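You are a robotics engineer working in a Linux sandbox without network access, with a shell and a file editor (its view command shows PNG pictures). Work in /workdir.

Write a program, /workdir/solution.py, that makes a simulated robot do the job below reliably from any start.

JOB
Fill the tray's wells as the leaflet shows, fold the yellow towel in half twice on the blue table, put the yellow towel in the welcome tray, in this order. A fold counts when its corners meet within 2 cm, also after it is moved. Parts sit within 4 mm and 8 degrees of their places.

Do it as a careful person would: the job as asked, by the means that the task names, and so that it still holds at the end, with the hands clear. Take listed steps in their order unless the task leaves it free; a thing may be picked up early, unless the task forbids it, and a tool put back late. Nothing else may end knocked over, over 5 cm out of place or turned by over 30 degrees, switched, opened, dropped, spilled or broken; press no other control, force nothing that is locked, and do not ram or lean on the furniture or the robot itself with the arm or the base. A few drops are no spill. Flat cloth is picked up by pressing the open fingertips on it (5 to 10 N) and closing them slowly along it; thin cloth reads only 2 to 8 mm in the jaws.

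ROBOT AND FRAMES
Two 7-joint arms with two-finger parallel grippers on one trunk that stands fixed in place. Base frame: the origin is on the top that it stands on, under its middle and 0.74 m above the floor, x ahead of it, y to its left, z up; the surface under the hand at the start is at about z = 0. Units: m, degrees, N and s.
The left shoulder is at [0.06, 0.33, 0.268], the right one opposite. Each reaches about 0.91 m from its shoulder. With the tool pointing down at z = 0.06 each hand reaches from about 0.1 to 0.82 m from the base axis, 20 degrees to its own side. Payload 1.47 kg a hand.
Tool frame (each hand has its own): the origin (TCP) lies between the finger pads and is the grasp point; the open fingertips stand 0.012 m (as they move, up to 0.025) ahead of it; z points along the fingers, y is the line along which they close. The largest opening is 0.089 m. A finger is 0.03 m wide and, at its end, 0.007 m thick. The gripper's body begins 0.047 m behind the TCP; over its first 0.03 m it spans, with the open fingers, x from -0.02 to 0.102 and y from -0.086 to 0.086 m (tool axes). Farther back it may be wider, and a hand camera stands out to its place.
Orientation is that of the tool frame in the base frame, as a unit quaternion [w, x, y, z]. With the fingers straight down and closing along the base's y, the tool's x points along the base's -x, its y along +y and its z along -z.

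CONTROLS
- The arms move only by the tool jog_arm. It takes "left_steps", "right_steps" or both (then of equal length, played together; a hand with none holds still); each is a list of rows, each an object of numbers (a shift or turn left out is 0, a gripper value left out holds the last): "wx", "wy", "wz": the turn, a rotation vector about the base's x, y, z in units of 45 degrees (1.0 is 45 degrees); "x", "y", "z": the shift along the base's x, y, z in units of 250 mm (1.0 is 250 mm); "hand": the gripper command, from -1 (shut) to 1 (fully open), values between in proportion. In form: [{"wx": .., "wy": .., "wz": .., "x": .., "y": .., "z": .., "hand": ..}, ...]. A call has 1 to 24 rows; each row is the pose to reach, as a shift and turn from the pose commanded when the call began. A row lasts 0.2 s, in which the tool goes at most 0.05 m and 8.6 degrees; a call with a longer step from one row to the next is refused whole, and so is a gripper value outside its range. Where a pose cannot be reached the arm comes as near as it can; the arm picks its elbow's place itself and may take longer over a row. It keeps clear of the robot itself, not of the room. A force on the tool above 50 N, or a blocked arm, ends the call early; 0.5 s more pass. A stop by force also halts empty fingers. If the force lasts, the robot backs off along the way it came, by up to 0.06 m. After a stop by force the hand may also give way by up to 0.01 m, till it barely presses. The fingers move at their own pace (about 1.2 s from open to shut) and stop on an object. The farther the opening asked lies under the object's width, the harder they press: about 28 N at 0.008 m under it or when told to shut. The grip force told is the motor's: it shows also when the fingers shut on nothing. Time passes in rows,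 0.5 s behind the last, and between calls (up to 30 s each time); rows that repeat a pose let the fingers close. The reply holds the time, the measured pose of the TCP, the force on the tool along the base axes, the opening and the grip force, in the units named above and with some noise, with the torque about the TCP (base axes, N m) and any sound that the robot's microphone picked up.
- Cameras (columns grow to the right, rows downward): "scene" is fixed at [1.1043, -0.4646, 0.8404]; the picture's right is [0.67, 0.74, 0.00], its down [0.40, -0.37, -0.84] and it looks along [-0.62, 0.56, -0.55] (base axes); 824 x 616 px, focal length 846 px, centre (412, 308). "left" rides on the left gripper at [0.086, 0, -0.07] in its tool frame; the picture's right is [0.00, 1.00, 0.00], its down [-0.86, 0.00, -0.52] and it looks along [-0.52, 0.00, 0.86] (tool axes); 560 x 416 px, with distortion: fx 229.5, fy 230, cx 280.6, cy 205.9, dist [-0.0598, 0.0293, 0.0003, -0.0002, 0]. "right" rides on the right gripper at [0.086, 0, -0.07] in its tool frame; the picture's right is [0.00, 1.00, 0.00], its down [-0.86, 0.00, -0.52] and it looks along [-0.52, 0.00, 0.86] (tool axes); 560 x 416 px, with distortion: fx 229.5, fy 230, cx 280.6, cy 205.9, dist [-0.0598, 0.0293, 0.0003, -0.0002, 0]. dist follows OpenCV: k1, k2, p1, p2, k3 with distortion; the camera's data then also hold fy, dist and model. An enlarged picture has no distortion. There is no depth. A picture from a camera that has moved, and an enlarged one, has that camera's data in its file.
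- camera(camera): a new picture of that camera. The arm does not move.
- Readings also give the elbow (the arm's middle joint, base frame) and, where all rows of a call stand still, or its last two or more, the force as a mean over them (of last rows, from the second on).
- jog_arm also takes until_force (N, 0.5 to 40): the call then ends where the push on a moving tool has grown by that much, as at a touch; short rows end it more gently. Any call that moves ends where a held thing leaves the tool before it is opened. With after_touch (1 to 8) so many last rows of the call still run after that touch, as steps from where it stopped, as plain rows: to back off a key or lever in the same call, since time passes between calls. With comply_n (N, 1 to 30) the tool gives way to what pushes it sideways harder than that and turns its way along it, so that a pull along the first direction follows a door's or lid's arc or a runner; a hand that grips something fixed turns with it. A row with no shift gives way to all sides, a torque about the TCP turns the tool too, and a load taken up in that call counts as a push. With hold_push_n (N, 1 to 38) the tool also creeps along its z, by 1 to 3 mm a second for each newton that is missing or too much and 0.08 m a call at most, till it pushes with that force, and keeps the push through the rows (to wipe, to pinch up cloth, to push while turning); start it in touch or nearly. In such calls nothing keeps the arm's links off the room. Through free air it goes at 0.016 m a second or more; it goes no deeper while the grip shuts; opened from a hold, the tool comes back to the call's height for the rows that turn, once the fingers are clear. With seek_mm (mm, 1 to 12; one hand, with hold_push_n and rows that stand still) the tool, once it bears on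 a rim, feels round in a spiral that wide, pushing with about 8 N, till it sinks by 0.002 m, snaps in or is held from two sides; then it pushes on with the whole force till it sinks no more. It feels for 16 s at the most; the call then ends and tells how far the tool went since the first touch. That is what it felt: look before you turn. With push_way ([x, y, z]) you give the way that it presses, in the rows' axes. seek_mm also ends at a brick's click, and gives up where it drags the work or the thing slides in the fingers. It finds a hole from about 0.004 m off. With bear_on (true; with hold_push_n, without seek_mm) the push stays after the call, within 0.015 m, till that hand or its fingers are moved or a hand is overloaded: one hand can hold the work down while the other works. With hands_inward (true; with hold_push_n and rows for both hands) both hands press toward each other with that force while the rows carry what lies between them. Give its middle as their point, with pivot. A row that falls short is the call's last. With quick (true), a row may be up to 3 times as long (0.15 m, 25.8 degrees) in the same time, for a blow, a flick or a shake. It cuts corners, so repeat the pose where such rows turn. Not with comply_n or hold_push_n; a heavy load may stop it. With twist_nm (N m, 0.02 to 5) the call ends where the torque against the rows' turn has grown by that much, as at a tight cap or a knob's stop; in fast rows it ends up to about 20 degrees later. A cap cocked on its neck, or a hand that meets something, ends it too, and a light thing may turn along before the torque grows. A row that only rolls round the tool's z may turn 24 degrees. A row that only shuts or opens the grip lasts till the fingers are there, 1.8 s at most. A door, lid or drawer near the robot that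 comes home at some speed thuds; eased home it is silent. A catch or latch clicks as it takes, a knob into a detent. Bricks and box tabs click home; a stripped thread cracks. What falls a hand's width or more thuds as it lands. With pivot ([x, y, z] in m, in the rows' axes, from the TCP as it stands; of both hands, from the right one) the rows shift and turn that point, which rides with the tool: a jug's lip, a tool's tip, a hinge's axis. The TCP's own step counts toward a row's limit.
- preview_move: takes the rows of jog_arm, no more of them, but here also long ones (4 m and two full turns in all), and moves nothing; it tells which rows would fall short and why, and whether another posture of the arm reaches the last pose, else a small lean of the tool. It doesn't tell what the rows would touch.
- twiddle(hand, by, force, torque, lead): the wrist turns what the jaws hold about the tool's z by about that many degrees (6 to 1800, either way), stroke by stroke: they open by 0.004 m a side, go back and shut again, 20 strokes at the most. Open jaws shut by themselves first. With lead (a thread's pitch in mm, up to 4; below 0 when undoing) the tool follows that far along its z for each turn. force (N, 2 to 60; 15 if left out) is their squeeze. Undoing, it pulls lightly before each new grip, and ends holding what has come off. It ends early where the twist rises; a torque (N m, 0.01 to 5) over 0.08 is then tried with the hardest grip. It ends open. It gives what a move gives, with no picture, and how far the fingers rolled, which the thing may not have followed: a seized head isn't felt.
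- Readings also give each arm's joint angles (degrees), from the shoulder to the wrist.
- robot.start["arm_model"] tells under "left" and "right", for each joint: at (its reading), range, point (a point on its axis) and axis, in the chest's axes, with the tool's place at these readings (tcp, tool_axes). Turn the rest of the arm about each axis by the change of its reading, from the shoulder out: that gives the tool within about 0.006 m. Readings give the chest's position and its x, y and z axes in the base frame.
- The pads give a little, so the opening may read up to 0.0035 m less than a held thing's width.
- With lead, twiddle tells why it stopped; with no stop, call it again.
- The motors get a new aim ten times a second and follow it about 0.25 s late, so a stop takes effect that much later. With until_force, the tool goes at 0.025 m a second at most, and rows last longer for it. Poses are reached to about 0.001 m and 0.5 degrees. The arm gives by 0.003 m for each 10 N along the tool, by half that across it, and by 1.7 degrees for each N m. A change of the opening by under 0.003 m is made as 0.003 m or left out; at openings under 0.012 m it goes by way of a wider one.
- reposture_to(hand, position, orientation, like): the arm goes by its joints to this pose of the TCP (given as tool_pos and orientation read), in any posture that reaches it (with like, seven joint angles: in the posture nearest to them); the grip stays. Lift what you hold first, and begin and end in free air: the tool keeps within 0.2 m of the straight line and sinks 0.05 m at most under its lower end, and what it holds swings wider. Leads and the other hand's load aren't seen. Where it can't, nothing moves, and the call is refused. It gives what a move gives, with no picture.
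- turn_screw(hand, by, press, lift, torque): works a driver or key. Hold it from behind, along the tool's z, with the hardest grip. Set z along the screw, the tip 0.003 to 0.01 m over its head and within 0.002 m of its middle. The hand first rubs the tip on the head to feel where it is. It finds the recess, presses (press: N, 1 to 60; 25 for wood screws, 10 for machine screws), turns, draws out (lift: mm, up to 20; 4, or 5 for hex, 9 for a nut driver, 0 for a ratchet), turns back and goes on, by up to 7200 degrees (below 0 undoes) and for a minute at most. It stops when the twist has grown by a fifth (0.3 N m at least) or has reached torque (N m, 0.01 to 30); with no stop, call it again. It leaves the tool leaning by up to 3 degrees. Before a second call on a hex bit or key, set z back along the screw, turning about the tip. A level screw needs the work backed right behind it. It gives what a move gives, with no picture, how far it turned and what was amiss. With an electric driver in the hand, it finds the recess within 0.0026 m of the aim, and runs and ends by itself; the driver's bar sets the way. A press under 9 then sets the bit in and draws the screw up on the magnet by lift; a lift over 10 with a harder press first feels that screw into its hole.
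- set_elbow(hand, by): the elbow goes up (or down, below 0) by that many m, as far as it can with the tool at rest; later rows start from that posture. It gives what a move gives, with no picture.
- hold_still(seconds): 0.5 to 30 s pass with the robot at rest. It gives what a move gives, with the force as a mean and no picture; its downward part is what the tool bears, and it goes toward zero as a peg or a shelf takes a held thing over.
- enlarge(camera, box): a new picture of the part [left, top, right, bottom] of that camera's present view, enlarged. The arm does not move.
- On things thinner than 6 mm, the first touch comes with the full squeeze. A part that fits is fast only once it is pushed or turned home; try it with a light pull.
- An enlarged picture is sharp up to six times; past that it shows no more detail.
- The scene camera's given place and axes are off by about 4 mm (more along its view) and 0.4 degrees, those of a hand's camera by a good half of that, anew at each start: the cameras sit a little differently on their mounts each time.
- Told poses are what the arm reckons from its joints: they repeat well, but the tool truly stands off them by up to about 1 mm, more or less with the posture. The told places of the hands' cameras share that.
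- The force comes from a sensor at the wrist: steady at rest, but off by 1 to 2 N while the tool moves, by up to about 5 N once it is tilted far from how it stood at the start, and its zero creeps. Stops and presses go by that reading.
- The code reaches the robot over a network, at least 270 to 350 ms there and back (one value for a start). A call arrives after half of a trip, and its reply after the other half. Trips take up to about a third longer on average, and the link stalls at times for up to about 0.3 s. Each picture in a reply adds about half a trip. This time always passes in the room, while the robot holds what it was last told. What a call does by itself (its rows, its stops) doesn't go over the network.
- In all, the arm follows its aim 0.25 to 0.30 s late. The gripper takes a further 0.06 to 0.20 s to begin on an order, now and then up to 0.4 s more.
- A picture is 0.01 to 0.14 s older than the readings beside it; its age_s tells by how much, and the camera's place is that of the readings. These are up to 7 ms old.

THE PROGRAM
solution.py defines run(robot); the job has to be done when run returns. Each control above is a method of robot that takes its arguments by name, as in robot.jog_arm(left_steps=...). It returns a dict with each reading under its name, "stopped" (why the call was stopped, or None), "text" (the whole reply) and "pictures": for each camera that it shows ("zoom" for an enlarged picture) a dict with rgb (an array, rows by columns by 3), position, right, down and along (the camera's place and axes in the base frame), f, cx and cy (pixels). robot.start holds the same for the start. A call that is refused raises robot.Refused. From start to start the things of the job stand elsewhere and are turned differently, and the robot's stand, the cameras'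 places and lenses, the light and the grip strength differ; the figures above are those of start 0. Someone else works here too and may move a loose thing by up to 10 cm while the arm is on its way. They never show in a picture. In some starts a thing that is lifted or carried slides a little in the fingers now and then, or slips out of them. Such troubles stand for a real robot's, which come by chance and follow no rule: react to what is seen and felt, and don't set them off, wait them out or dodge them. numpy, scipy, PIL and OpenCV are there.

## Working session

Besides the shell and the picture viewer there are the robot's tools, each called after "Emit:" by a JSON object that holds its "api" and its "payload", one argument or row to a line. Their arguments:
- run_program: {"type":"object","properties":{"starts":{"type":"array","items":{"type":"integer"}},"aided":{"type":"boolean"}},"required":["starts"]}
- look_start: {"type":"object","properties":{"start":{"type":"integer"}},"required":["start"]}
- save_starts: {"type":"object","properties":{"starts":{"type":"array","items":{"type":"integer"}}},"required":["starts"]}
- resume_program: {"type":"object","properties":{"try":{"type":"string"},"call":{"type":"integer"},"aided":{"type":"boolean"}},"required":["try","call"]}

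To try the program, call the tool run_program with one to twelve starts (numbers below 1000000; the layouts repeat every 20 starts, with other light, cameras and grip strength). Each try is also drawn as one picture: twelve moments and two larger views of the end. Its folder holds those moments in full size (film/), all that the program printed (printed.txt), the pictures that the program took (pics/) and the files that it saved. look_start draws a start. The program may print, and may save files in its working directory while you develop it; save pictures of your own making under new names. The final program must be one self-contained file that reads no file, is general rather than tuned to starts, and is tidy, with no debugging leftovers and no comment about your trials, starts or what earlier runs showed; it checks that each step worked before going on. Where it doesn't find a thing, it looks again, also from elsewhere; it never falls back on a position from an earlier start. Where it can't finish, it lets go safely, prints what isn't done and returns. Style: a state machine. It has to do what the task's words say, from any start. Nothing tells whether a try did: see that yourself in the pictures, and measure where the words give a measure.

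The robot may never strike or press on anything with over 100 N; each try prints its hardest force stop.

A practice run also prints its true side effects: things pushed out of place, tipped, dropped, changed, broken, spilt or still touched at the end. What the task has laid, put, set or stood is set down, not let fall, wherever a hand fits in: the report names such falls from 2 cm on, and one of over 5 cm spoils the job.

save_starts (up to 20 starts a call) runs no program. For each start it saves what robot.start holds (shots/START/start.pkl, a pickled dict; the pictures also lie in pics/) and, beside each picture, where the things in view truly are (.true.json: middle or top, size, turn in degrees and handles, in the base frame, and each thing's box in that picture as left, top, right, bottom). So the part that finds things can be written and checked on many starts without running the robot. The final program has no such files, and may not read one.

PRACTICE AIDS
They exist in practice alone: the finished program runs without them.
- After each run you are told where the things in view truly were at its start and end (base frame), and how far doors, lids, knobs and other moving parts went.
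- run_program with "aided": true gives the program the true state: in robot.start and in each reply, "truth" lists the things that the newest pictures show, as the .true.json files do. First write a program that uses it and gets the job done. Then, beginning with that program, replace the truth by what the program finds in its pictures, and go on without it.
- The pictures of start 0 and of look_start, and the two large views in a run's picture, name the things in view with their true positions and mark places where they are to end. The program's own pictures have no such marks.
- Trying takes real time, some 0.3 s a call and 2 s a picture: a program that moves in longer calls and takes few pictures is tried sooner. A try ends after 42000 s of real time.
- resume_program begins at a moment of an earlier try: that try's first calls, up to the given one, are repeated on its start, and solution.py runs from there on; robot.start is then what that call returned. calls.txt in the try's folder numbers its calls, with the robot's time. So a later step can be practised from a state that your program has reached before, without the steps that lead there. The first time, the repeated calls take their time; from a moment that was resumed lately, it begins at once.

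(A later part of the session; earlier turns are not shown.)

```bash
cd /workdir/dev; cat p3_things.py p3b_fit.py p3c_find.py
```

```text
from p2_view import *
#<
# ----------------------------------------------------------------------------
# The parts and the tray
# ----------------------------------------------------------------------------

TRAY_HALF = np.array([0.15, 0.16])
WELL_TOP, TRAY_FLOOR = 0.030, 0.006
WELL_ROW = -0.104            # the wells' x in the tray's frame
BED_MIDDLE = 0.038           # the x of the towel's compartment


def lathe(profile):
    """Points of a body turned about z, from its (radius, z) profile in mm."""
    circle = direction(np.arange(0.0, 360.0, 7.5)).T
    return np.array([[*(radius * c), z] for radius, z in profile for c in circle]) / 1000


def bottle(radius, shoulder, neck, top, colour, cap_colour):
    """A bottle's body and cap, from its measures in mm."""
    body = [(radius, 0.0), (radius, shoulder), (0.7 * radius + 2.9, 0.4 * shoulder + 0.6 * neck), (9.6, neck)]
    return [(lathe(body), colour), (lathe([(9.1, neck), (9.1, top - 0.7), (8.4, top)]), cap_colour)]


def rounded_box(size, radius):
    """Points of a box with rounded edges that stands on z = 0, from its size in mm."""
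    ways = np.array([unit(way) for way in itertools.product((0, 1, 2), repeat=3) if any(way)])
    corner = np.array(size) / 2 - radius + radius * ways
    points = np.vstack([corner * signs for signs in itertools.product((-1, 1), repeat=3)])
    return (points + [0, 0, size[2] / 2]) / 1000


class Part:
    """A part's shape (convex pieces with their colours) and its well. Its origin is under its foot."""

    def __init__(self, name, pieces, grip_height, well_y, well_half, step):
        self.name, self.pieces, self.grip_height = name, pieces, grip_height
        self.well, self.well_half = np.array([WELL_ROW, well_y]), np.array(well_half)
        self.step = step         # it looks alike when turned by multiples of this angle
        self.points = np.vstack([points for points, _ in pieces])
        self.half = self.points.max(0)[:2]
        self.height = self.points[:, 2].max()
        self.is_round = step < 90
        self.middle = self.height / 2 * UP
        self.skin, self.normals, self.paints = self.sample_skin()

    def sample_skin(self):
        """Points all over the surface, their normals and the colours that each may have."""
        ways = Rotation.random(90, random_state=1).apply(UP) * [*self.half, self.height / 2]
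        faces = ConvexHull(self.points).equations
        along = ways @ faces[:, :3].T
        reach = np.where(along > 1e-9, -(faces[:, 3] + faces[:, :3] @ self.middle) / np.maximum(along, 1e-9), np.inf)
        skin, normals = self.middle + 0.9 * reach.min(1)[:, None] * ways, faces[reach.argmin(1), :3]
        (body, colour), (_, top_colour) = self.pieces[0], self.pieces[-1]
        paints = []
        for point, normal in zip(skin, normals):
            level = point[2] / body[:, 2].max()
            if level > 1 or normal[2] > 0.9:
                paints.append((top_colour,))
                point[:2] *= 0.75 if level > 1 else 1.0
            elif len(self.pieces) == 1 and abs(normal[1]) > 0.9 and level > 0.42 and abs(point[0]) < 0.018:
                paints.append(("label",))
            else:
                paints.append((colour, "label") if top_colour in ("white", "brown") and level > 0.35 else (colour,))
        return skin, normals, paints

    def width(self, across):
        return float(np.ptp(self.points @ across))

    def pillars(self, pose):
        """Upright cylinders that cover the part at this pose."""
        radius, spare = self.half[1], self.half[0] - self.half[1]
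        spots = placed(pose, [[x, 0.0, z] for x in {-spare, 0.0, spare} for z in np.linspace(0.1, 0.9, 4) * self.height])
        top = placed(pose, self.points)[:, 2].max()
        return np.array([[x, y, radius + 0.001, top] for x, y, _ in spots])


# In the leaflet's order.
PARTS = [
    Part("tumbler", [(lathe([(27.4, 0), (28.1, 84.6)]), "blue"), (lathe([(25.7, 84.7)]), "hollow")],
         0.062, 0.1156, (0.0285, 0.0285), 15),
    Part("shampoo", bottle(15.4, 53.4, 61.0, 77.2, "green", "white"), 0.054, 0.0487, (0.0165, 0.0165), 15),
    Part("gel", bottle(14.1, 60.6, 67.8, 84.2, "orange", "white"), 0.056, -0.0043, (0.0152, 0.0152), 15),
    Part("lotion", bottle(13.1, 67.5, 74.6, 91.2, "white", "brown"), 0.060, -0.0553, (0.014, 0.014), 15),
    Part("soap", [(rounded_box((48.4, 18.9, 61.3), 2.8), "pink")], 0.055, -0.1099, (0.0256, 0.0106), 180),
]


def seat(part, tray, spin=0.0):
    """The part's pose in its well."""
    return compose(tray, standing(at(part.well, TRAY_FLOOR), spin))


def is_upright(pose):
    return pose.R[2, 2] > 0.95
from p3_things import *
#<
# ----------------------------------------------------------------------------
# Fitting outlines to the edges in pictures
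# ----------------------------------------------------------------------------

def hulls(view, part, pose):
    """The outlines of a part's pieces as (model points, pixels), the nearest piece first."""
    outlines = []
    for points, _ in sorted(part.pieces, key=lambda piece: np.linalg.norm(placed(pose, piece[0].mean(0)) - view.position)):
        pixels = view.project(placed(pose, points)).astype(np.float32)
        order = cv2.convexHull(pixels, clockwise=False, returnPoints=False)[:, 0]
        outlines.append((points[order], pixels[order]))
    return outlines


def depth_inside(pixels, hull):
    """How far (px) each pixel lies inside a convex outline."""
    sides = np.roll(hull, -1, 0) - hull
    sides = sides / np.maximum(np.linalg.norm(sides, axis=1, keepdims=True), 1e-6)
    offsets = pixels[:, None] - hull
    return (sides[:, 0] * offsets[..., 1] - sides[:, 1] * offsets[..., 0]).min(1)


def beads(points, pixels, spacing):
    """Evenly spaced points of a closed outline, with their outward normals in the picture."""
    points, pixels = np.vstack([points, points[:1]]), np.vstack([pixels, pixels[:1]])
    way = np.concatenate([[0.0], np.cumsum(np.linalg.norm(np.diff(pixels, axis=0), axis=1))])
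    marks = np.linspace(0, way[-1], int(np.clip(way[-1] / spacing, 12, 160)), endpoint=False)
    sides = np.diff(pixels, axis=0)[np.searchsorted(way, marks, "right") - 1]
    normals = sides[:, ::-1] * [1, -1] / np.maximum(np.linalg.norm(sides, axis=1, keepdims=True), 1e-6)
    return np.stack([np.interp(marks, way, column) for column in points.T], 1), normals


def uncovered(view, pose, points, normals, covers):
    pixels = view.project(placed(pose, points))
    keep = view.sees(placed(pose, points), 3)
    for hull in covers:
        keep &= depth_inside(pixels, hull) < -1.5
    return points[keep], normals[keep]


def part_sketch(part):
    def sketch(view, pose):
        found, covers = [], []
        for points, pixels in hulls(view, part, pose):
            found.append(uncovered(view, pose, *beads(points, pixels, 2.5), covers))
            covers.append(pixels)
        return np.vstack([f[0] for f in found]), np.vstack([f[1] for f in found])
    return sketch


def well_rim(part):
    if part.is_round:
        flat = direction(np.arange(0.0, 360.0, 5.0)).T
    else:
        flat = np.array([[1, 1], [-1, 1], [-1, -1], [1, -1]])
    return np.hstack([part.well + flat * part.well_half, np.full((len(flat), 1), WELL_TOP)])


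def wells_sketch(parts, in_the_way=()):
    """The rims of these parts' wells, less what the (part, pose) pairs hide."""
    def sketch(view, pose):
        covers = [pixels for thing in in_the_way for _, pixels in hulls(view, *thing)]
        found = []
        for part in parts:
            rim = well_rim(part)[::-1]
            found.append(uncovered(view, pose, *beads(rim, view.project(placed(pose, rim)), 2.0), covers))
        return np.vstack([f[0] for f in found]), np.vstack([f[1] for f in found])
    return sketch


def find_edges(view, pixels, normals, reach, dark_inside):
    """Along each normal, the offset (px) and strength of the likeliest edge."""
    offsets = np.arange(-reach - 1.0, reach + 1.01, 0.5)
    profile = view.read(view.shades, pixels[:, None] + offsets[:, None] * normals[:, None])
    steps = profile[:, 2:] - profile[:, :-2]
    strength = np.maximum(steps.sum(2), 0.0) / 1.7 if dark_inside else np.linalg.norm(steps, axis=2)
    before, middle, after = strength[:, :-2], strength[:, 1:-1], strength[:, 2:]
    offsets = offsets[2:-2]
    merit = np.sqrt(middle) * ((middle >= before) & (middle > after)) * np.exp(-0.7 * (offsets / reach) ** 2)
    best = (np.arange(len(pixels)), merit.argmax(1))
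    bend = np.maximum(2 * middle[best] - before[best] - after[best], 1e-6)
    between = np.clip((after[best] - before[best]) / (2 * bend), -0.5, 0.5)
    return offsets[best[1]] + 0.5 * between, middle[best] * (merit[best] > 0)


def nudged(pose, change, axes, pivot):
    """The pose shifted (mm) along and turned (degrees) about the columns of `axes`."""
    R = turn(axes @ change[3:])
    return Pose(pivot + R @ (pose.p - pivot) + axes @ change[:3] / 1000, R @ pose.R)


def fit_outline(views, sketch, guess, slack, reaches, axes=np.eye(3), pivot=None, dark_inside=False):
    """Fits a pose to the edges. `slack` is how far (mm, degrees) it may be off along and about the axes.

    Returns the pose and the share of the outline that lies on an edge.
    """
    slack = np.array(slack, float)
    pivot = guess.p if pivot is None else pivot
    scaled, support = np.zeros(6), 0.0
    for reach in reaches:
        pose, matches = nudged(guess, scaled * slack, axes, pivot), []
        for view in views:
            points, normals = sketch(view, pose)
            if len(points) >= 6:
                pixels = view.project(placed(pose, points))
                px_per_mm = view.focal[0] / np.linalg.norm(placed(pose, points).mean(0) - view.position) / 1000
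                offsets, strength = find_edges(view, pixels, normals, max(2.0, np.round(reach * px_per_mm)), dark_inside)
                matches.append((view, points, normals, pixels + offsets[:, None] * normals, np.minimum(strength / 0.05, 1.0)))
        if not matches:
            return guess, 0.0

        def misses(u):
            moved = nudged(guess, u * slack, axes, pivot)
            return np.concatenate([((view.project(placed(moved, points)) - edges) * normals).sum(1)
                                   for view, points, normals, edges, _ in matches])

        trust = np.concatenate([match[4] for match in matches])
        tolerance = 0.4 + 0.25 * reach
        for _ in range(4):
            miss = misses(scaled)
            J = np.stack([(misses(scaled + 0.01 * e) - miss) / 0.01 for e in np.eye(6)], 1)
            weights = trust / (1 + (miss / tolerance) ** 2) ** 2
            scaled = scaled - np.linalg.solve(J.T @ (weights[:, None] * J) + np.eye(6), J.T @ (weights * miss) + scaled)
        support = float(np.mean(trust * (np.abs(misses(scaled)) < 1.0)))
    return nudged(guess, scaled * slack, axes, pivot), support


# The outline of an open fingertip as its hand's camera sees it: x, y beyond the pad's face, z (tool frame).
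FINGERTIP = np.array([[0.015, 0.0079, 0.002], [0.015, 0.0079, 0.012], [0.015, 0.002, 0.012],
                      [0.0135, 0.0, 0.0115], [-0.0135, 0.0, 0.0115], [-0.0135, 0.0, -0.02]])


def find_mount(view, tool, opening):
    """How far a hand's camera sits off its told place, from where it sees the open fingertips."""
    def sketch(view, pose):
        found = []
        for side in (1, -1):
            corners = ((FINGERTIP + [0.0, opening / 2 + 0.0004, 0.0]) * [1, side, 1])[::side]
            for a, b in zip(corners, corners[1:]):
                ends = view.project(placed(pose, [a, b]))
                count = int(np.linalg.norm(ends[1] - ends[0]) / 1.5)
                normal = unit(ends[1] - ends[0])[::-1] * [-1, 1]
                found += [(point, normal) for point in np.linspace(a, b, count + 2)[1:-1]]
        return tuple(map(np.array, zip(*found)))

    dimmed = copy.copy(view)
    dimmed.shades = np.minimum(view.shades, 0.6)
    fits = [fit_outline([dimmed], sketch, Pose(tool.p + tool.R @ start, tool.R), [4, 4, 4, 0.01, 0.01, 0.01],
                        (5, 3, 2, 1, 1), dark_inside=True)
            for start in ([0, 0, 0], [0.004, 0, 0], [-0.004, 0, 0], [0, 0.004, 0], [0, -0.004, 0], [0, 0, 0.005], [0, 0, -0.005])]
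    seen, support = max(fits, key=lambda fit: fit[1])
    return view.told_axes @ (tool.p - seen.p), support
from p3b_fit import *
#<
# ----------------------------------------------------------------------------
# Finding the parts and the tray
# ----------------------------------------------------------------------------

def colour_scores(part, views, middles, turns):
    """How well the pictures show the part at each of many poses; 1 is best."""
    skin = middles[:, None] + (part.skin - part.middle) @ turns.transpose(0, 2, 1)
    normals = part.normals @ turns.transpose(0, 2, 1)
    own = part.pieces[0][1]
    total, seen = np.zeros(len(middles)), np.full(len(middles), 0.15)
    for view in views:
        toward = view.position - middles
        facing = (normals @ (toward / np.linalg.norm(toward, axis=1, keepdims=True))[..., None])[..., 0]
        pixels = view.project(skin)
        visible = view.sees(skin) * (1 - view.read(view.colour("black"), pixels))
        weights = np.maximum(facing, 0.0)
        weights /= weights.sum(1, keepdims=True)
        fits = np.zeros(facing.shape)
        for paint in set(part.paints):
            these = [p == paint for p in part.paints]
            fits[:, these] = view.read(view.colour(*paint), pixels[:, these])
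        rim = np.abs(facing) < 0.4
        halo = (view.sample(view.colour(own), skin + 0.011 * normals) * rim).sum(1) / np.maximum(rim.sum(1), 1)
        share = (weights * visible).sum(1)
        total += (weights * visible * fits).sum(1) - 0.8 * halo * share
        seen += share
    return total / seen


def climb(score, middle, R, slack, rounds=5, count=160):
    """Improves a pose by trying random changes that get smaller; slack is in mm and degrees."""
    random, best = np.random.default_rng(0), -np.inf
    for k in range(rounds):
        changes = random.normal(size=(count, 6)) * slack * 0.65 ** k
        changes[0] = 0.0
        middles, turns = middle + changes[:, :3] / 1000, turn(changes[:, 3:]) @ R
        scores = score(middles, turns)
        middle, R, best = middles[scores.argmax()], turns[scores.argmax()], scores.max()
    return best, middle, R


def rests(part, fallen):
    """The ways in which a part can rest on a level top, as (orientation, height of its middle)."""
    ways = [([0, 0, 0], part.height / 2, 360 if part.is_round else 15, 180)]
    if fallen:
        ways += [([0, 90, 0], part.half[0], 20, 360), ([0, 180, 0], part.height / 2, 360 if part.is_round else 15, 180)]
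        ways += [] if part.is_round else [([90, 0, 0], part.half[1], 20, 360)]
    return [(turn([0, 0, yaw]) @ turn(tip), height) for tip, height, step, span in ways for yaw in range(0, span, step)]


def refine_part(part, views, pose, free=False, reaches=(5, 3, 2, 1.5)):
    slack = [6, 6, 4, 6, 6, 6] if free else [6, 6, 0.3, 0.1, 0.1, 0.1 if part.is_round and is_upright(pose) else 8]
    return fit_outline(views, part_sketch(part), pose, slack, reaches, pivot=placed(pose, part.middle))


def settle_part(part, views, pose, free=False):
    """The best of the outline fits that start at the pose and a little beside it."""
    away = unit(at(pose.p - views[0].position, 0.0))
    shifts = [by * away for by in (0.0, 0.005, -0.005, -0.01)] + [by * np.cross(UP, away) for by in (0.004, -0.004)]
    fits = [refine_part(part, views, Pose(pose.p + shift, pose.R), free) for shift in shifts]
    return max(fits, key=lambda fit: fit[1])[0]


def part_merit(part, views, pose):
    """How surely the part is at this pose, by colours and edges; above 0.3 it is there."""
    colours = colour_scores(part, views, placed(pose, [part.middle]), pose.R[None])[0]
    edges = fit_outline(views, part_sketch(part), pose, [0.01] * 6, (2,))[1]
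    return max(colours, 0.0) * (0.35 + edges)


def find_part(part, views, spots, fallen=False):
    """The likeliest pose of a part over these spots of the table, and its merit."""
    def score(middles, turns):
        return colour_scores(part, views, middles, turns)

    hints = [cv2.dilate(view.colour(part.pieces[-1][1] if part.name == "lotion" else part.pieces[0][1]), disc(12))
             for view in views]
    trials = []
    for R, height in rests(part, fallen):
        for lift in (0.0, 0.025) if fallen else (0.0,):
            middles = spots + (height + lift) * UP
            hinted = [view.sees(middles) * view.sample(hint, middles) for view, hint in zip(views, hints)]
            middles = middles[np.max(hinted, 0) > 0.7]
            if len(middles):
                scores = score(middles, np.tile(R, (len(middles), 1, 1)))
                trials += [(scores[k], middles[k], R, lift) for k in np.argsort(-scores)[:12]]
    trials.sort(key=lambda trial: -trial[0])
    tried, found = [], [(None, 0.0)]
    for _, middle, R, lift in trials:
        if len(tried) >= (7 if fallen else 3):
            break
        if any(np.linalg.norm(middle - m) < 0.02 and R[:, 2] @ S[:, 2] > 0.8 and abs(R[2, 1] - S[2, 1]) < 0.5
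               for m, S in tried):
            continue
        tried.append((middle, R))
        for free in ([True] if lift else [False, True] if fallen else [False]):
            _, centre, S = climb(score, middle, R, np.array([6, 6, 8, 12, 12, 12] if free else [5, 5, 0, 0, 0, 10]))
            pose = settle_part(part, views, Pose(centre - S @ part.middle, S), free)
            if placed(pose, part.points)[:, 2].min() > -0.006:
                found.append((pose, part_merit(part, views, pose) * (0.85 if free else 1.0)))
    return max(found, key=lambda entry: entry[1])


def level_search(view, image, points, weights, around, shifts, yaws):
    """The level pose near `around` at which the weighted points see the most in the image."""
    moves = np.array([[x, y, 0.0] for x in shifts[0] for y in shifts[1]])
    best = (-np.inf, around)
    for yaw in yaws:
        pose = Pose(around.p, turn([0.0, 0.0, yaw]) @ around.R)
        spots = placed(pose, points) + moves[:, None]
        scores = (view.sample(image, spots) * view.sees(spots)) @ weights / np.abs(weights).sum()
        scores -= 0.05 * np.linalg.norm(moves, axis=1) + 1e-4 * abs(yaw)
        if scores.max() > best[0]:
            best = (scores.max(), Pose(pose.p + moves[scores.argmax()], pose.R))
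    return best


def steps(reach, step):
    return np.arange(-reach, reach + step / 2, step)


def tray_by_outline(view, around, reach, yaws):
    """The tray's pose within a few mm, from where the oak ends."""
    oak = (2 * view.colour("oak") - 1) * (1 - view.colour("black", "yellow"))
    along = np.linspace(-0.93, 0.93, 12)
    square = np.array([way for t in along for way in ([1, t], [-1, t], [t, 1], [t, -1])])
    weights = np.repeat([1.0, -1.0], len(square))
    pose = around
    for gap, shifts, turns in ((0.014, (steps(reach[0], 0.012), steps(reach[1], 0.012)), yaws),
                               (0.005, (steps(0.015, 0.003),) * 2, steps(4, 1.0))):
        flat = np.vstack([square * (TRAY_HALF - gap), square * (TRAY_HALF + gap)])
        score, pose = level_search(view, oak, np.hstack([flat, np.full((len(flat), 1), 0.024)]), weights, pose, shifts, turns)
    return score, pose


def tray_by_wells(view, around, empty, in_the_way, reach):
    """The tray's pose from the rims of the empty wells, and the share of them that is seen there."""
    sketch = wells_sketch(empty, in_the_way)
    rim = sketch(view, around)[0][::3]
    if len(rim) < 6:
        return around, 0.0
    centres = np.array([at(part.well, WELL_TOP) for part in empty])
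    outward = rim - centres[np.linalg.norm(rim[:, None] - centres, axis=2).argmin(1)]
    outward *= 0.0025 / np.linalg.norm(outward, axis=1, keepdims=True)
    pivot = rim.mean(0)
    shifted = compose(around, standing(pivot, 0.0))
    _, shifted = level_search(view, view.shades.mean(2), np.vstack([rim + outward, rim - outward]) - pivot,
                              np.repeat([1.0, -1.0], len(rim)), shifted, (steps(reach, 0.0015),) * 2, steps(200 * reach, 1.0))
    guess = compose(shifted, standing(-pivot, 0.0))
    return fit_outline([view], sketch, guess, [3, 3, 0.8, 0.15, 0.15, 1], (2, 1, 1), pivot=shifted.p, dark_inside=True)


def find_tray(view, empty, in_the_way=(), last=None):
    """The tray's pose, or None. Without a last pose its empty wells tell which way it faces."""
    if last is None:
        score, rough = tray_by_outline(view, standing([0.27, 0.62, 0.0], 0.0), (0.15, 0.26), steps(45, 3.0))
        guesses = [compose(rough, standing(np.zeros(3), 90.0 * k)) for k in range(4)]
    else:
        score, rough = tray_by_outline(view, last, (0.12, 0.12), steps(24, 3.0))
        guesses = [rough]
    if not empty:
        return rough if score > 0.38 else None
    pose, support = max((tray_by_wells(view, guess, empty, in_the_way, 0.015) for guess in guesses), key=lambda fit: fit[1])
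    return pose if support > 0.55 else None


def part_in_hand(part, view, tool, hold, felt=False):
    """The pose of a held part, which may have slid or swung between the pads, or None.

    With `felt`, a touch has just told how far down it hangs.
    """
    downs = (0.0,) if felt else (0.0, 0.004, -0.004, 0.008, 0.012, -0.008, 0.016)
    trials = [(ahead, down, 0) for ahead in (0.0, 0.003, -0.003) for down in downs]
    trials += [(0.0, down, swing) for swing in (6, -6, 14, -14, 22, -22) for down in downs[:4]]
    best, best_support = None, 0.56
    for count, (ahead, down, swing) in enumerate(trials):
        moved = Pose(tool.p + tool.R @ [ahead, 0.0, 0.0] - down * UP, tool.R @ turn([0.0, swing, 0.0]))
        slack = [2.5, 1.0, 0.7 if felt else 4, 0.6, 5 if swing else 0.6, 0.3]
        pose, support = fit_outline([view], part_sketch(part), compose(moved, inverse(hold)), slack, (3, 2, 1, 1),
                                    axes=downward(heading(tool.R[:, 1]) + 90.0), pivot=tool.p)
        support -= 2 * abs(down) + 0.08 * bool(swing)
        if support > best_support:
            best, best_support = pose, support
        if best_support > 0.7 and count >= 3 * len(downs) - 1:
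            break
    return best


def well_shows(part, view, tray):
    """What the picture shows in the part's well: "part", "nothing", or None if it does not tell."""
    def outside_well(view, pose):
        points, normals = part_sketch(part)(view, pose)
        shown = (points[:, 2] > WELL_TOP) & (view.sample(view.colour("black"), placed(pose, points)) < 0.5)
        return points[shown], normals[shown]

    trays = [Pose(tray.p + 0.003 * at(way, 0.0), tray.R) for way in ([0, 0], [1, 0], [-1, 0], [0, 1], [0, -1])]
    outline = max(fit_outline([view], outside_well, seat(part, pose), [2, 2, 0.5, 0.5, 0.5, 1], (3, 2, 1))[1] for pose in trays)
    rim = max(fit_outline([view], wells_sketch([part]), pose, [2, 2, 0.5, 0.15, 0.15, 0.3], (3, 2, 1), dark_inside=True)[1]
              for pose in trays)
    return "part" if outline > max(0.62, rim + 0.1) else "nothing" if rim > max(0.65, outline + 0.15) else None
```

```bash
cd /workdir/dev; cat p4_plan.py; cat build.py; cat mock.py; cat go.py; cat t73.py
```

```text
from p3c_find import *
#<
# ----------------------------------------------------------------------------
# Planning how a part is taken and set down
# ----------------------------------------------------------------------------

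CLEAR_HEIGHT = 0.115         # what is higher than this passes over all parts
SPARE_OPENING = 0.022
# The tool's pitches against a part's axis: to take it standing, to stand it up, and to lay it down elsewhere
FROM_ABOVE = (0, -12, -24, 12, 24, 36, -36)
SLANTED = (55, -45, 45, 65, -35, 35)
CROSSWISE = (80, -80, 95, -95, 115, -115, 140, -140)

# hold: the tool's pose in the part's frame; width: the part's in the jaws; goal: the pose where it is set down;
# direct: whether the arm can keep one posture all the way
Carry = namedtuple("Carry", "part hand hold width goal into_well direct")


def finger_balls(opening):
    levels = [(tip_reach(opening) - 0.006, 0.004, 0.006), (0.002, 0.006, 0.007), (-0.016, 0.01, 0.01), (-0.036, 0.02, 0.014)]
    return np.array([[x * (0.015 - radius), side * (opening / 2 + out), z, radius]
                     for z, out, radius in levels for side in (-1, 1) for x in (-1, 1)])


def hand_room(tool, opening, pillars):
    """The least gap between the hand and the pillars or the furniture."""
    balls = np.vstack([finger_balls(opening), HAND_BALLS])
    points = placed(tool, balls[:, :3])
    gaps = np.minimum(pillar_gaps(points, pillars), furniture_gaps(points + 0.012 * UP))
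    return float((gaps - balls[:, 3]).min())


def open_for(width):
    return min(width + SPARE_OPENING, 0.085)


def over(tool, lowest):
    """The tool raised so far that a point now at the height `lowest` is clear of all parts."""
    return raised(tool, CLEAR_HEIGHT - lowest)


def tip_height(tool):
    return placed(tool, [[-0.015, 0.0, 0.025], [0.015, 0.0, 0.025]])[:, 2].min()


def pick_path(tool):
    hover = over(tool, tip_height(tool))
    return [hover] + polyline([hover, tool, over(tool, 0.0)])


def set_path(tool):
    hover = over(tool, 0.0)
    return [hover] + line(hover, tool)


def holds(part, pose, hand, pillars, pitches):
    """Ways to take the part where it is, the best first, as (hold, width)."""
    lying = not is_upright(pose)
    floor = placed(pose, part.points)[:, 2].min()
    options = []
    for pitch in pitches:
        for spin in np.arange(0.0, 360.0, min(part.step, 90)):
            hold = Pose((0.55 * part.height if lying else part.grip_height) * UP, downward(spin, pitch))
            tool = compose(pose, hold)
            if abs(tool.R[2, 1]) > 0.13 or tool.R[2, 2] > -0.5:
                continue
            tool = raised(tool, max(0.0, floor + 0.002 - tip_height(tool)))
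            width = part.width(hold.R[:, 1])
            room = hand_room(tool, open_for(width), pillars)
            wrist = abs(wrap(heading(tool.R[:, 1]) + 90.0 - azimuth(hand, tool.p)))
            if room > 0.0:
                merit = 4 * min(room, 0.014) - 1e-4 * wrist - 1e-3 * abs(abs(pitch) - 45 * lying) + 0.1 * width
                options.append((merit, compose(inverse(pose), tool), width))
    return [option[1:] for option in sorted(options, key=lambda option: -option[0])]


def well_goals(part, tray, hold, width, pillars):
    """Poses of the part in its well for this hold, those first that let the camera see the well."""
    if not -0.45 < hold.R[2, 0] < 0.25:
        return []
    options = []
    for spin in np.arange(0.0, 360.0, part.step):
        goal = seat(part, tray, spin)
        tool = compose(goal, hold)
        room = hand_room(tool, width + 0.012, pillars)
        aside = abs(wrap(heading(tool.R[:, 1]) + 90.0 - heading(-tray.R[:, 1])))
        if room > 0.002:
            options.append((4 * min(room, 0.012) - 2e-4 * aside, goal))
    return [goal for _, goal in sorted(options, key=lambda option: -option[0])]


def resting(part, hold):
    """The part at rest over the origin: standing if the fingers then point down, else lying."""
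    lying = [turn(angle * unit(at(hold.R[:, 1], 0.0))) for angle in (90, -90)]
    R = np.eye(3) if hold.R[2, 2] < -0.3 else min(lying, key=lambda R: (R @ hold.R)[2, 2])
    return Pose(at(-R @ part.middle, -(part.points @ R[2]).min()), R)


def table_goals(part, hold, hand, pillars):
    """Free places in the table's middle where the left hand can take a part well."""
    rest = resting(part, hold)
    spots = Grid((0.31, -0.03), (0.2, 0.36), 0.02).points(0.0).reshape(-1, 3)
    room = np.minimum(pillar_gaps(spots, pillars), 0.085)
    goals = []
    for spot in spots[np.argsort(np.linalg.norm(spots - [0.33, 0.0, 0.0], axis=1) - 8 * room)[:4]]:
        for wrist in (0, 30, -30, 60, -60, 150, -150, 100, -100):
            goal = compose(standing(spot, azimuth(hand, spot) + wrist - heading(hold.R[:, 1]) - 90.0), rest)
            if hand_room(compose(goal, hold), 0.08, pillars) > 0.006:
                goals.append(goal)
    return goals


def carry_path(hand, take, put):
    lift, lower = pick_path(take), set_path(put)
    return lift + arc(hand, lift[-1], lower[0]) + lower[1:]


def plan_carry(body, part, pose, tray, pillars, shunned, spare, aside=False):
    """Straight into the well if the left hand can do that, else (or if told `aside`) to a better place on the table."""
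    known = {}

    def can_set(hand, tool):
        key = (hand, *np.round(tool.p, 3), *np.round(tool.R.ravel(), 2))
        if key not in known:
            known[key] = not shunned(hand, tool) and body.can_do(hand, set_path(tool), spare)
        return known[key]

    def options(hand, into_well, pitches):
        for hold, width in holds(part, pose, hand, pillars, pitches):
            tool = compose(pose, hold)
            goals = well_goals(part, tray, hold, width, pillars) if into_well else table_goals(part, hold, hand, pillars)
            if goals and not shunned(hand, tool) and body.can_do(hand, pick_path(tool), spare):
                feasible = (goal for goal in goals if can_set(hand, compose(goal, hold)))
                yield from (Carry(part, hand, hold, width, goal, into_well, False) for goal in itertools.islice(feasible, 3))

    hands = sorted(HANDS, key=lambda hand: abs(np.linalg.norm(pose.p[:2] - SHOULDER[hand]) - 0.45))
    ways = [(hand, False, pitches) for pitches in ([FROM_ABOVE] if is_upright(pose) else [SLANTED, CROSSWISE]) for hand in hands]
    if is_upright(pose) and not aside:
        ways.insert(0, ("left", True, FROM_ABOVE))
    for hand, into_well, pitches in ways:
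        if np.linalg.norm(pose.p[:2] - SHOULDER[hand]) > 0.8:
            continue
        first = None
        for carry in itertools.islice(options(hand, into_well, pitches), 24):
            if body.can_do(hand, carry_path(hand, compose(pose, carry.hold), compose(carry.goal, carry.hold)), spare):
                return carry._replace(direct=True)
            first = first or carry
        if first:
            return first
    return None
import re,ast
DOC='''"""Fills the welcome tray's wells, folds the yellow towel in half twice and lays it into the tray.

The job is a state machine (State, Job). Every state looks with the hands' cameras, acts, checks the outcome and
names the next state; a Setback leads to RECOVER, and from there to a new look.

The parts are found by their shapes and colours, carried one by one, aimed at their wells by a picture of both and
lowered till they touch. The heaped towel is drawn out and hung out till a long hem lies flat, and is folded along its
length with both hands. One end is then turned over on to the other. The packet is slid over the table's edge, taken
by its faces and laid into the tray. A fold whose corners lie too far apart is made anew.
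"""

'''
parts=[open('p1_motion.py').read()]+[open(f+'.py').read().split('#<\n',1)[1] for f in 'p2_view p3_things p3b_fit p3c_find p4_plan p5_outline p6_parts p7_towel'.split()]
src=DOC+'\n\n\n'.join(p.strip('\n') for p in parts)+'\n'
open('/workdir/solution.py','w').write(src); open('/workdir/dev/final.py','w').write(src)
tree=ast.parse(src); names=set()
for n in ast.walk(tree):
    if isinstance(n,(ast.FunctionDef,ast.ClassDef)): names.add(n.name)
for n in tree.body:
    if isinstance(n,ast.Assign):
        for t in n.targets:
            names|={x.id for x in ast.walk(t) if isinstance(x,ast.Name)}
print('lines',src.count('\n'),'unused',[n for n in names if len(re.findall(r'\b'+n+r'\b',src))<2],'longest',max(map(len,src.split('\n'))))
top=[n.name for n in tree.body if isinstance(n,(ast.FunctionDef,ast.ClassDef))]; print('dups',{n for n in top if top.count(n)>1})
import sys
if 'spy' in sys.argv:
    open('/workdir/solution.py','a').write('''

class Logged:
    def __init__(self, robot):
        import time
        self.robot, self.start, self.Refused, self.file, self.n, self.clock = robot, robot.start, robot.Refused, open("log.txt", "w"), 0, time.time
        self.t0 = self.clock()

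    def __getattr__(self, name):
        def call(**k):
            self.n += 1
            d = {a: (len(v) if a.endswith("steps") else v) for a, v in k.items() if a not in ("like", "orientation", "position")}
            try:
                r = getattr(self.robot, name)(**k)
            except self.Refused as e:
                print(self.n, "t", name, d, "REFUSED", e, file=self.file, flush=True)
                raise
            x = "".join(f" |{h[0]} {r[h + '_tool_pos']} o={r[h + '_opening']} F={r[h + '_ft_force']}" for h in HANDS
                        if "left_tool_pos" in r and (h + "_steps" in k or k.get("hand") == h))
            ex = [l[:150] for l in r["text"].split("\\n") if any(w in l for w in ["sound", "heard", "short", "stopped"])]
            print(self.n, f"t={r.get('t', 0):.0f}/{self.clock() - self.t0:.0f}", name, d, x, *ex, file=self.file, flush=True)
            return r
        return call


def run(robot):
    logged = Logged(robot)
    job = Job(logged, robot.start)
    step = job.step

    def logged_step(state):
        print("#", state.name, logged.n, file=logged.file, flush=True)
        if logged.clock() - logged.t0 > 10500:
            raise GiveUp("the time is up")
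        return step(state)
    job.step = logged_step
    job.run()
''')
"""kinematic mock robot with synthetic pictures of a flat rectangle"""
from t31 import *
class Mock:
    class Refused(Exception): pass
    def __init__(s,n):
        s.start=pickle.load(open(f'/workdir/shots/{n}/start.pkl','rb')); s.state={k:v for k,v in s.start.items() if k!='pictures'}
        s.b=Body(s); s.q={h:s.b.joints(h) for h in HANDS}; s.o=dict.fromkeys(HANDS,0.089); s.rect=None; s.tray=tray_of(n); s.log=[]; s.minz=[]; s.held=0.006; s.sync()
    def pose(s,h):
        _,_,p,R=s.b.arms[h].forward(s.q[h][None]); return Pose(p[0],R[0])
    def sync(s,stopped=None):
        for h in HANDS:
            P=s.pose(h); x,y,z,w=Rotation.from_matrix(P.R).as_quat()
            s.state={**s.state,h+'_tool_pos':P.p.tolist(),h+'_orientation':[w,x,y,z],h+'_joint angles':s.q[h].tolist(),h+'_opening':max(s.o[h],s.held),'stopped':stopped,'text':'','pictures':{}}
        return s.state
    def jog_arm(s,**k):
        stopped=None
        for h in HANDS:
            rows=k.get(h+'_steps')
            if not rows: continue
            if len(rows)>24: raise s.Refused('rows')
            P=last=s.pose(h)
            for r in rows:
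                T=Pose(P.p+0.25*np.array([r.get(c,0) for c in 'xyz']),turn(45*np.array([r.get('w'+c,0) for c in 'xyz']))@P.R)
                if np.linalg.norm(T.p-last.p)>0.05 or np.linalg.norm(turn_between(T.R,last.R))>8.6: raise s.Refused('step')
                last=T
                if 'until_force' in k and (T.p[2]<getattr(s,"floor",0.03) or T.p[1]*SIDE[h]>0.2 and T.p[2]>0.3): stopped='as was asked'; break
                s.q[h]=s.b.arms[h].solve(s.q[h][None],T,3)[0][0]
                if 'hand' in r: s.o[h]=(r['hand']+1)/2*0.089
        s.log.append('j'); return s.sync(stopped)
    def preview_move(s,**k): return {'text':'ok'}
    def hold_still(s,**k): return s.sync()
    def reposture_to(s,hand,position,orientation,like):
        q=np.linspace(s.q[hand],like,17); s.minz.append(round(float(s.b.arms[hand].forward(q)[2][:,2].min()),2)); s.q[hand]=np.array(like); s.log.append('R'); return s.sync()
    def camera(s,camera):
        pic=dict(s.start['pictures'][camera]); P=s.pose(camera); A=np.array([[0,1,0],[-0.857,0,-0.515],[-0.515,0,0.857]])@P.R.T
        pic.update(position=placed(P,CAMERA_IN_TOOL),right=A[0],down=A[1],along=A[2]); v=View(pic)
        px=np.stack(np.meshgrid(np.arange(560),np.arange(416)),-1); im=np.zeros((416,560,3),np.uint8); im[:]=(108,131,151)
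        w=v.on_level(px,0.024); l=(w-s.tray.p)@s.tray.R; im[(np.abs(l[...,:2])<TRAY_HALF).all(-1)]=(150,110,65)
        if s.rect:
            pose,half,z=s.rect; l=(v.on_level(px,z)-pose.p)@pose.R; im[(np.abs(l[...,:2])<half).all(-1)]=(220,190,60)
        return {**s.sync(),'pictures':{camera:{**pic,'rgb':im}}}
    def enlarge(s,camera,box):
        pic=s.camera(camera)['pictures'][camera]; l,t,r,b=box; k=3
        return {'pictures':{'zoom':{**pic,'rgb':cv2.resize(pic['rgb'][t:b,l:r],None,fx=k,fy=k),'f':pic['f']*k,'fy':pic['fy']*k,'cx':(pic['cx']-l)*k,'cy':(pic['cy']-t)*k}},'text':''}
def mock(n):
    m=Mock(n); job=Job(m,m.start); job.body.state=m.state; job.scene.tray=m.tray; job.scene.seated=list(PARTS); job.stage=job.towel
    for h in HANDS: job.scene.mounts[h]=np.zeros(6)
    return m,job
"""dev driver"""
import os,pickle,traceback,time
from p7_towel import *
import p7_towel
from dbg import Spy
def start_no(): return int(os.getcwd().split('start')[-1].split('/')[0])
def cstr(s):
    t=s.thing('towel'); C=np.array(t['own_corners'])*1000
    D=np.linalg.norm(C[:,None,:2]-C[:,:2],axis=2)
    if D.max()<60: return 'SPREAD %.0f '%D.max()+' '.join('%d,%d,%d'%tuple(c) for c in (C-[*C[C[:,2].argmin(),:2],0])[np.argsort(C[:,2])])
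    if max(D[0,3],D[1,2])<60: return 'strip '+' '.join('%d,%d,%d'%tuple(c) for c in C)
    return 'o%.2f'%t['lies_open']
def drive(s,job,state,stop=(),limit=200,quiet=(State.CHOOSE,),seconds=5400):
    trail=[]; rec=0
    try:
        for _ in range(limit):
            if state is State.DONE or state in stop or time.time()-s.t0>seconds: break
            n0=s.n; s.log('#',state.name,s.n); s.corner_zoom=state in(State.CHECK_STRIP,State.CHECK_PACKET,State.STOW,State.CHECK_STOWED); nxt=job.step(state)
            c=job.parts.carry
            if job.stage is job.parts:
                if state not in quiet: trail.append(state.name[:3].lower()+(':'+c.part.name[:3]+c.hand[0] if state is State.TAKE else ''))
            else:
                if trail: print(' '.join(trail)); trail=[]
                if state in(State.VIEW_TOWEL,State.CHECK_STRIP,State.CHECK_PACKET,State.CHECK_STOWED):
                    try: print(f"{s.n} {state.name[:1]+state.name[6:9]} {cstr(s)} >{nxt.name[:4]}")
                    except StopIteration: print(n0,state.name,'>',nxt.name)
            rec=rec+1 if nxt is State.RECOVER and state is State.RECOVER else 0
            if rec>3: break
            state=nxt
    except GiveUp as e: print('GIVEUP',e)
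    except Exception: print(traceback.format_exc()[-900:])
    if trail: print(' '.join(trail))
    print('end',state.name,'call',s.n,'t',round(s.last['t']),'real',round(time.time()-s.t0))
def resumed(robot):
    s=Spy(robot); n=start_no()
    st=pickle.load(open(f'/workdir/starts/{n}.pkl','rb')); job=Job(s,st)
    s.camera(camera='scene'); t=s.thing('oak'); job.scene.tray=standing(at(t['centre'],0),t['yaw']); job.scene.seated=list(PARTS); job.stage=job.towel
    return s,job
def fresh(robot):
    os.makedirs('/workdir/starts',exist_ok=True); pickle.dump(dict(robot.start),open(f'/workdir/starts/{start_no()}.pkl','wb'))
    s=Spy(robot); return s,Job(s,robot.start)
from mock import *
import sys
for n in range(20):
    t=tray_of(n); W=[seat(p,t).p[:2] for p in PARTS]; d=[np.linalg.norm(w-SHOULDER['left']) for w in W]; k=int(np.argmin(d))
    print(n,t.p[:2].round(3),round(heading(t.R[:,0])),PARTS[k].name,W[k].round(3),round(d[k],3))
```

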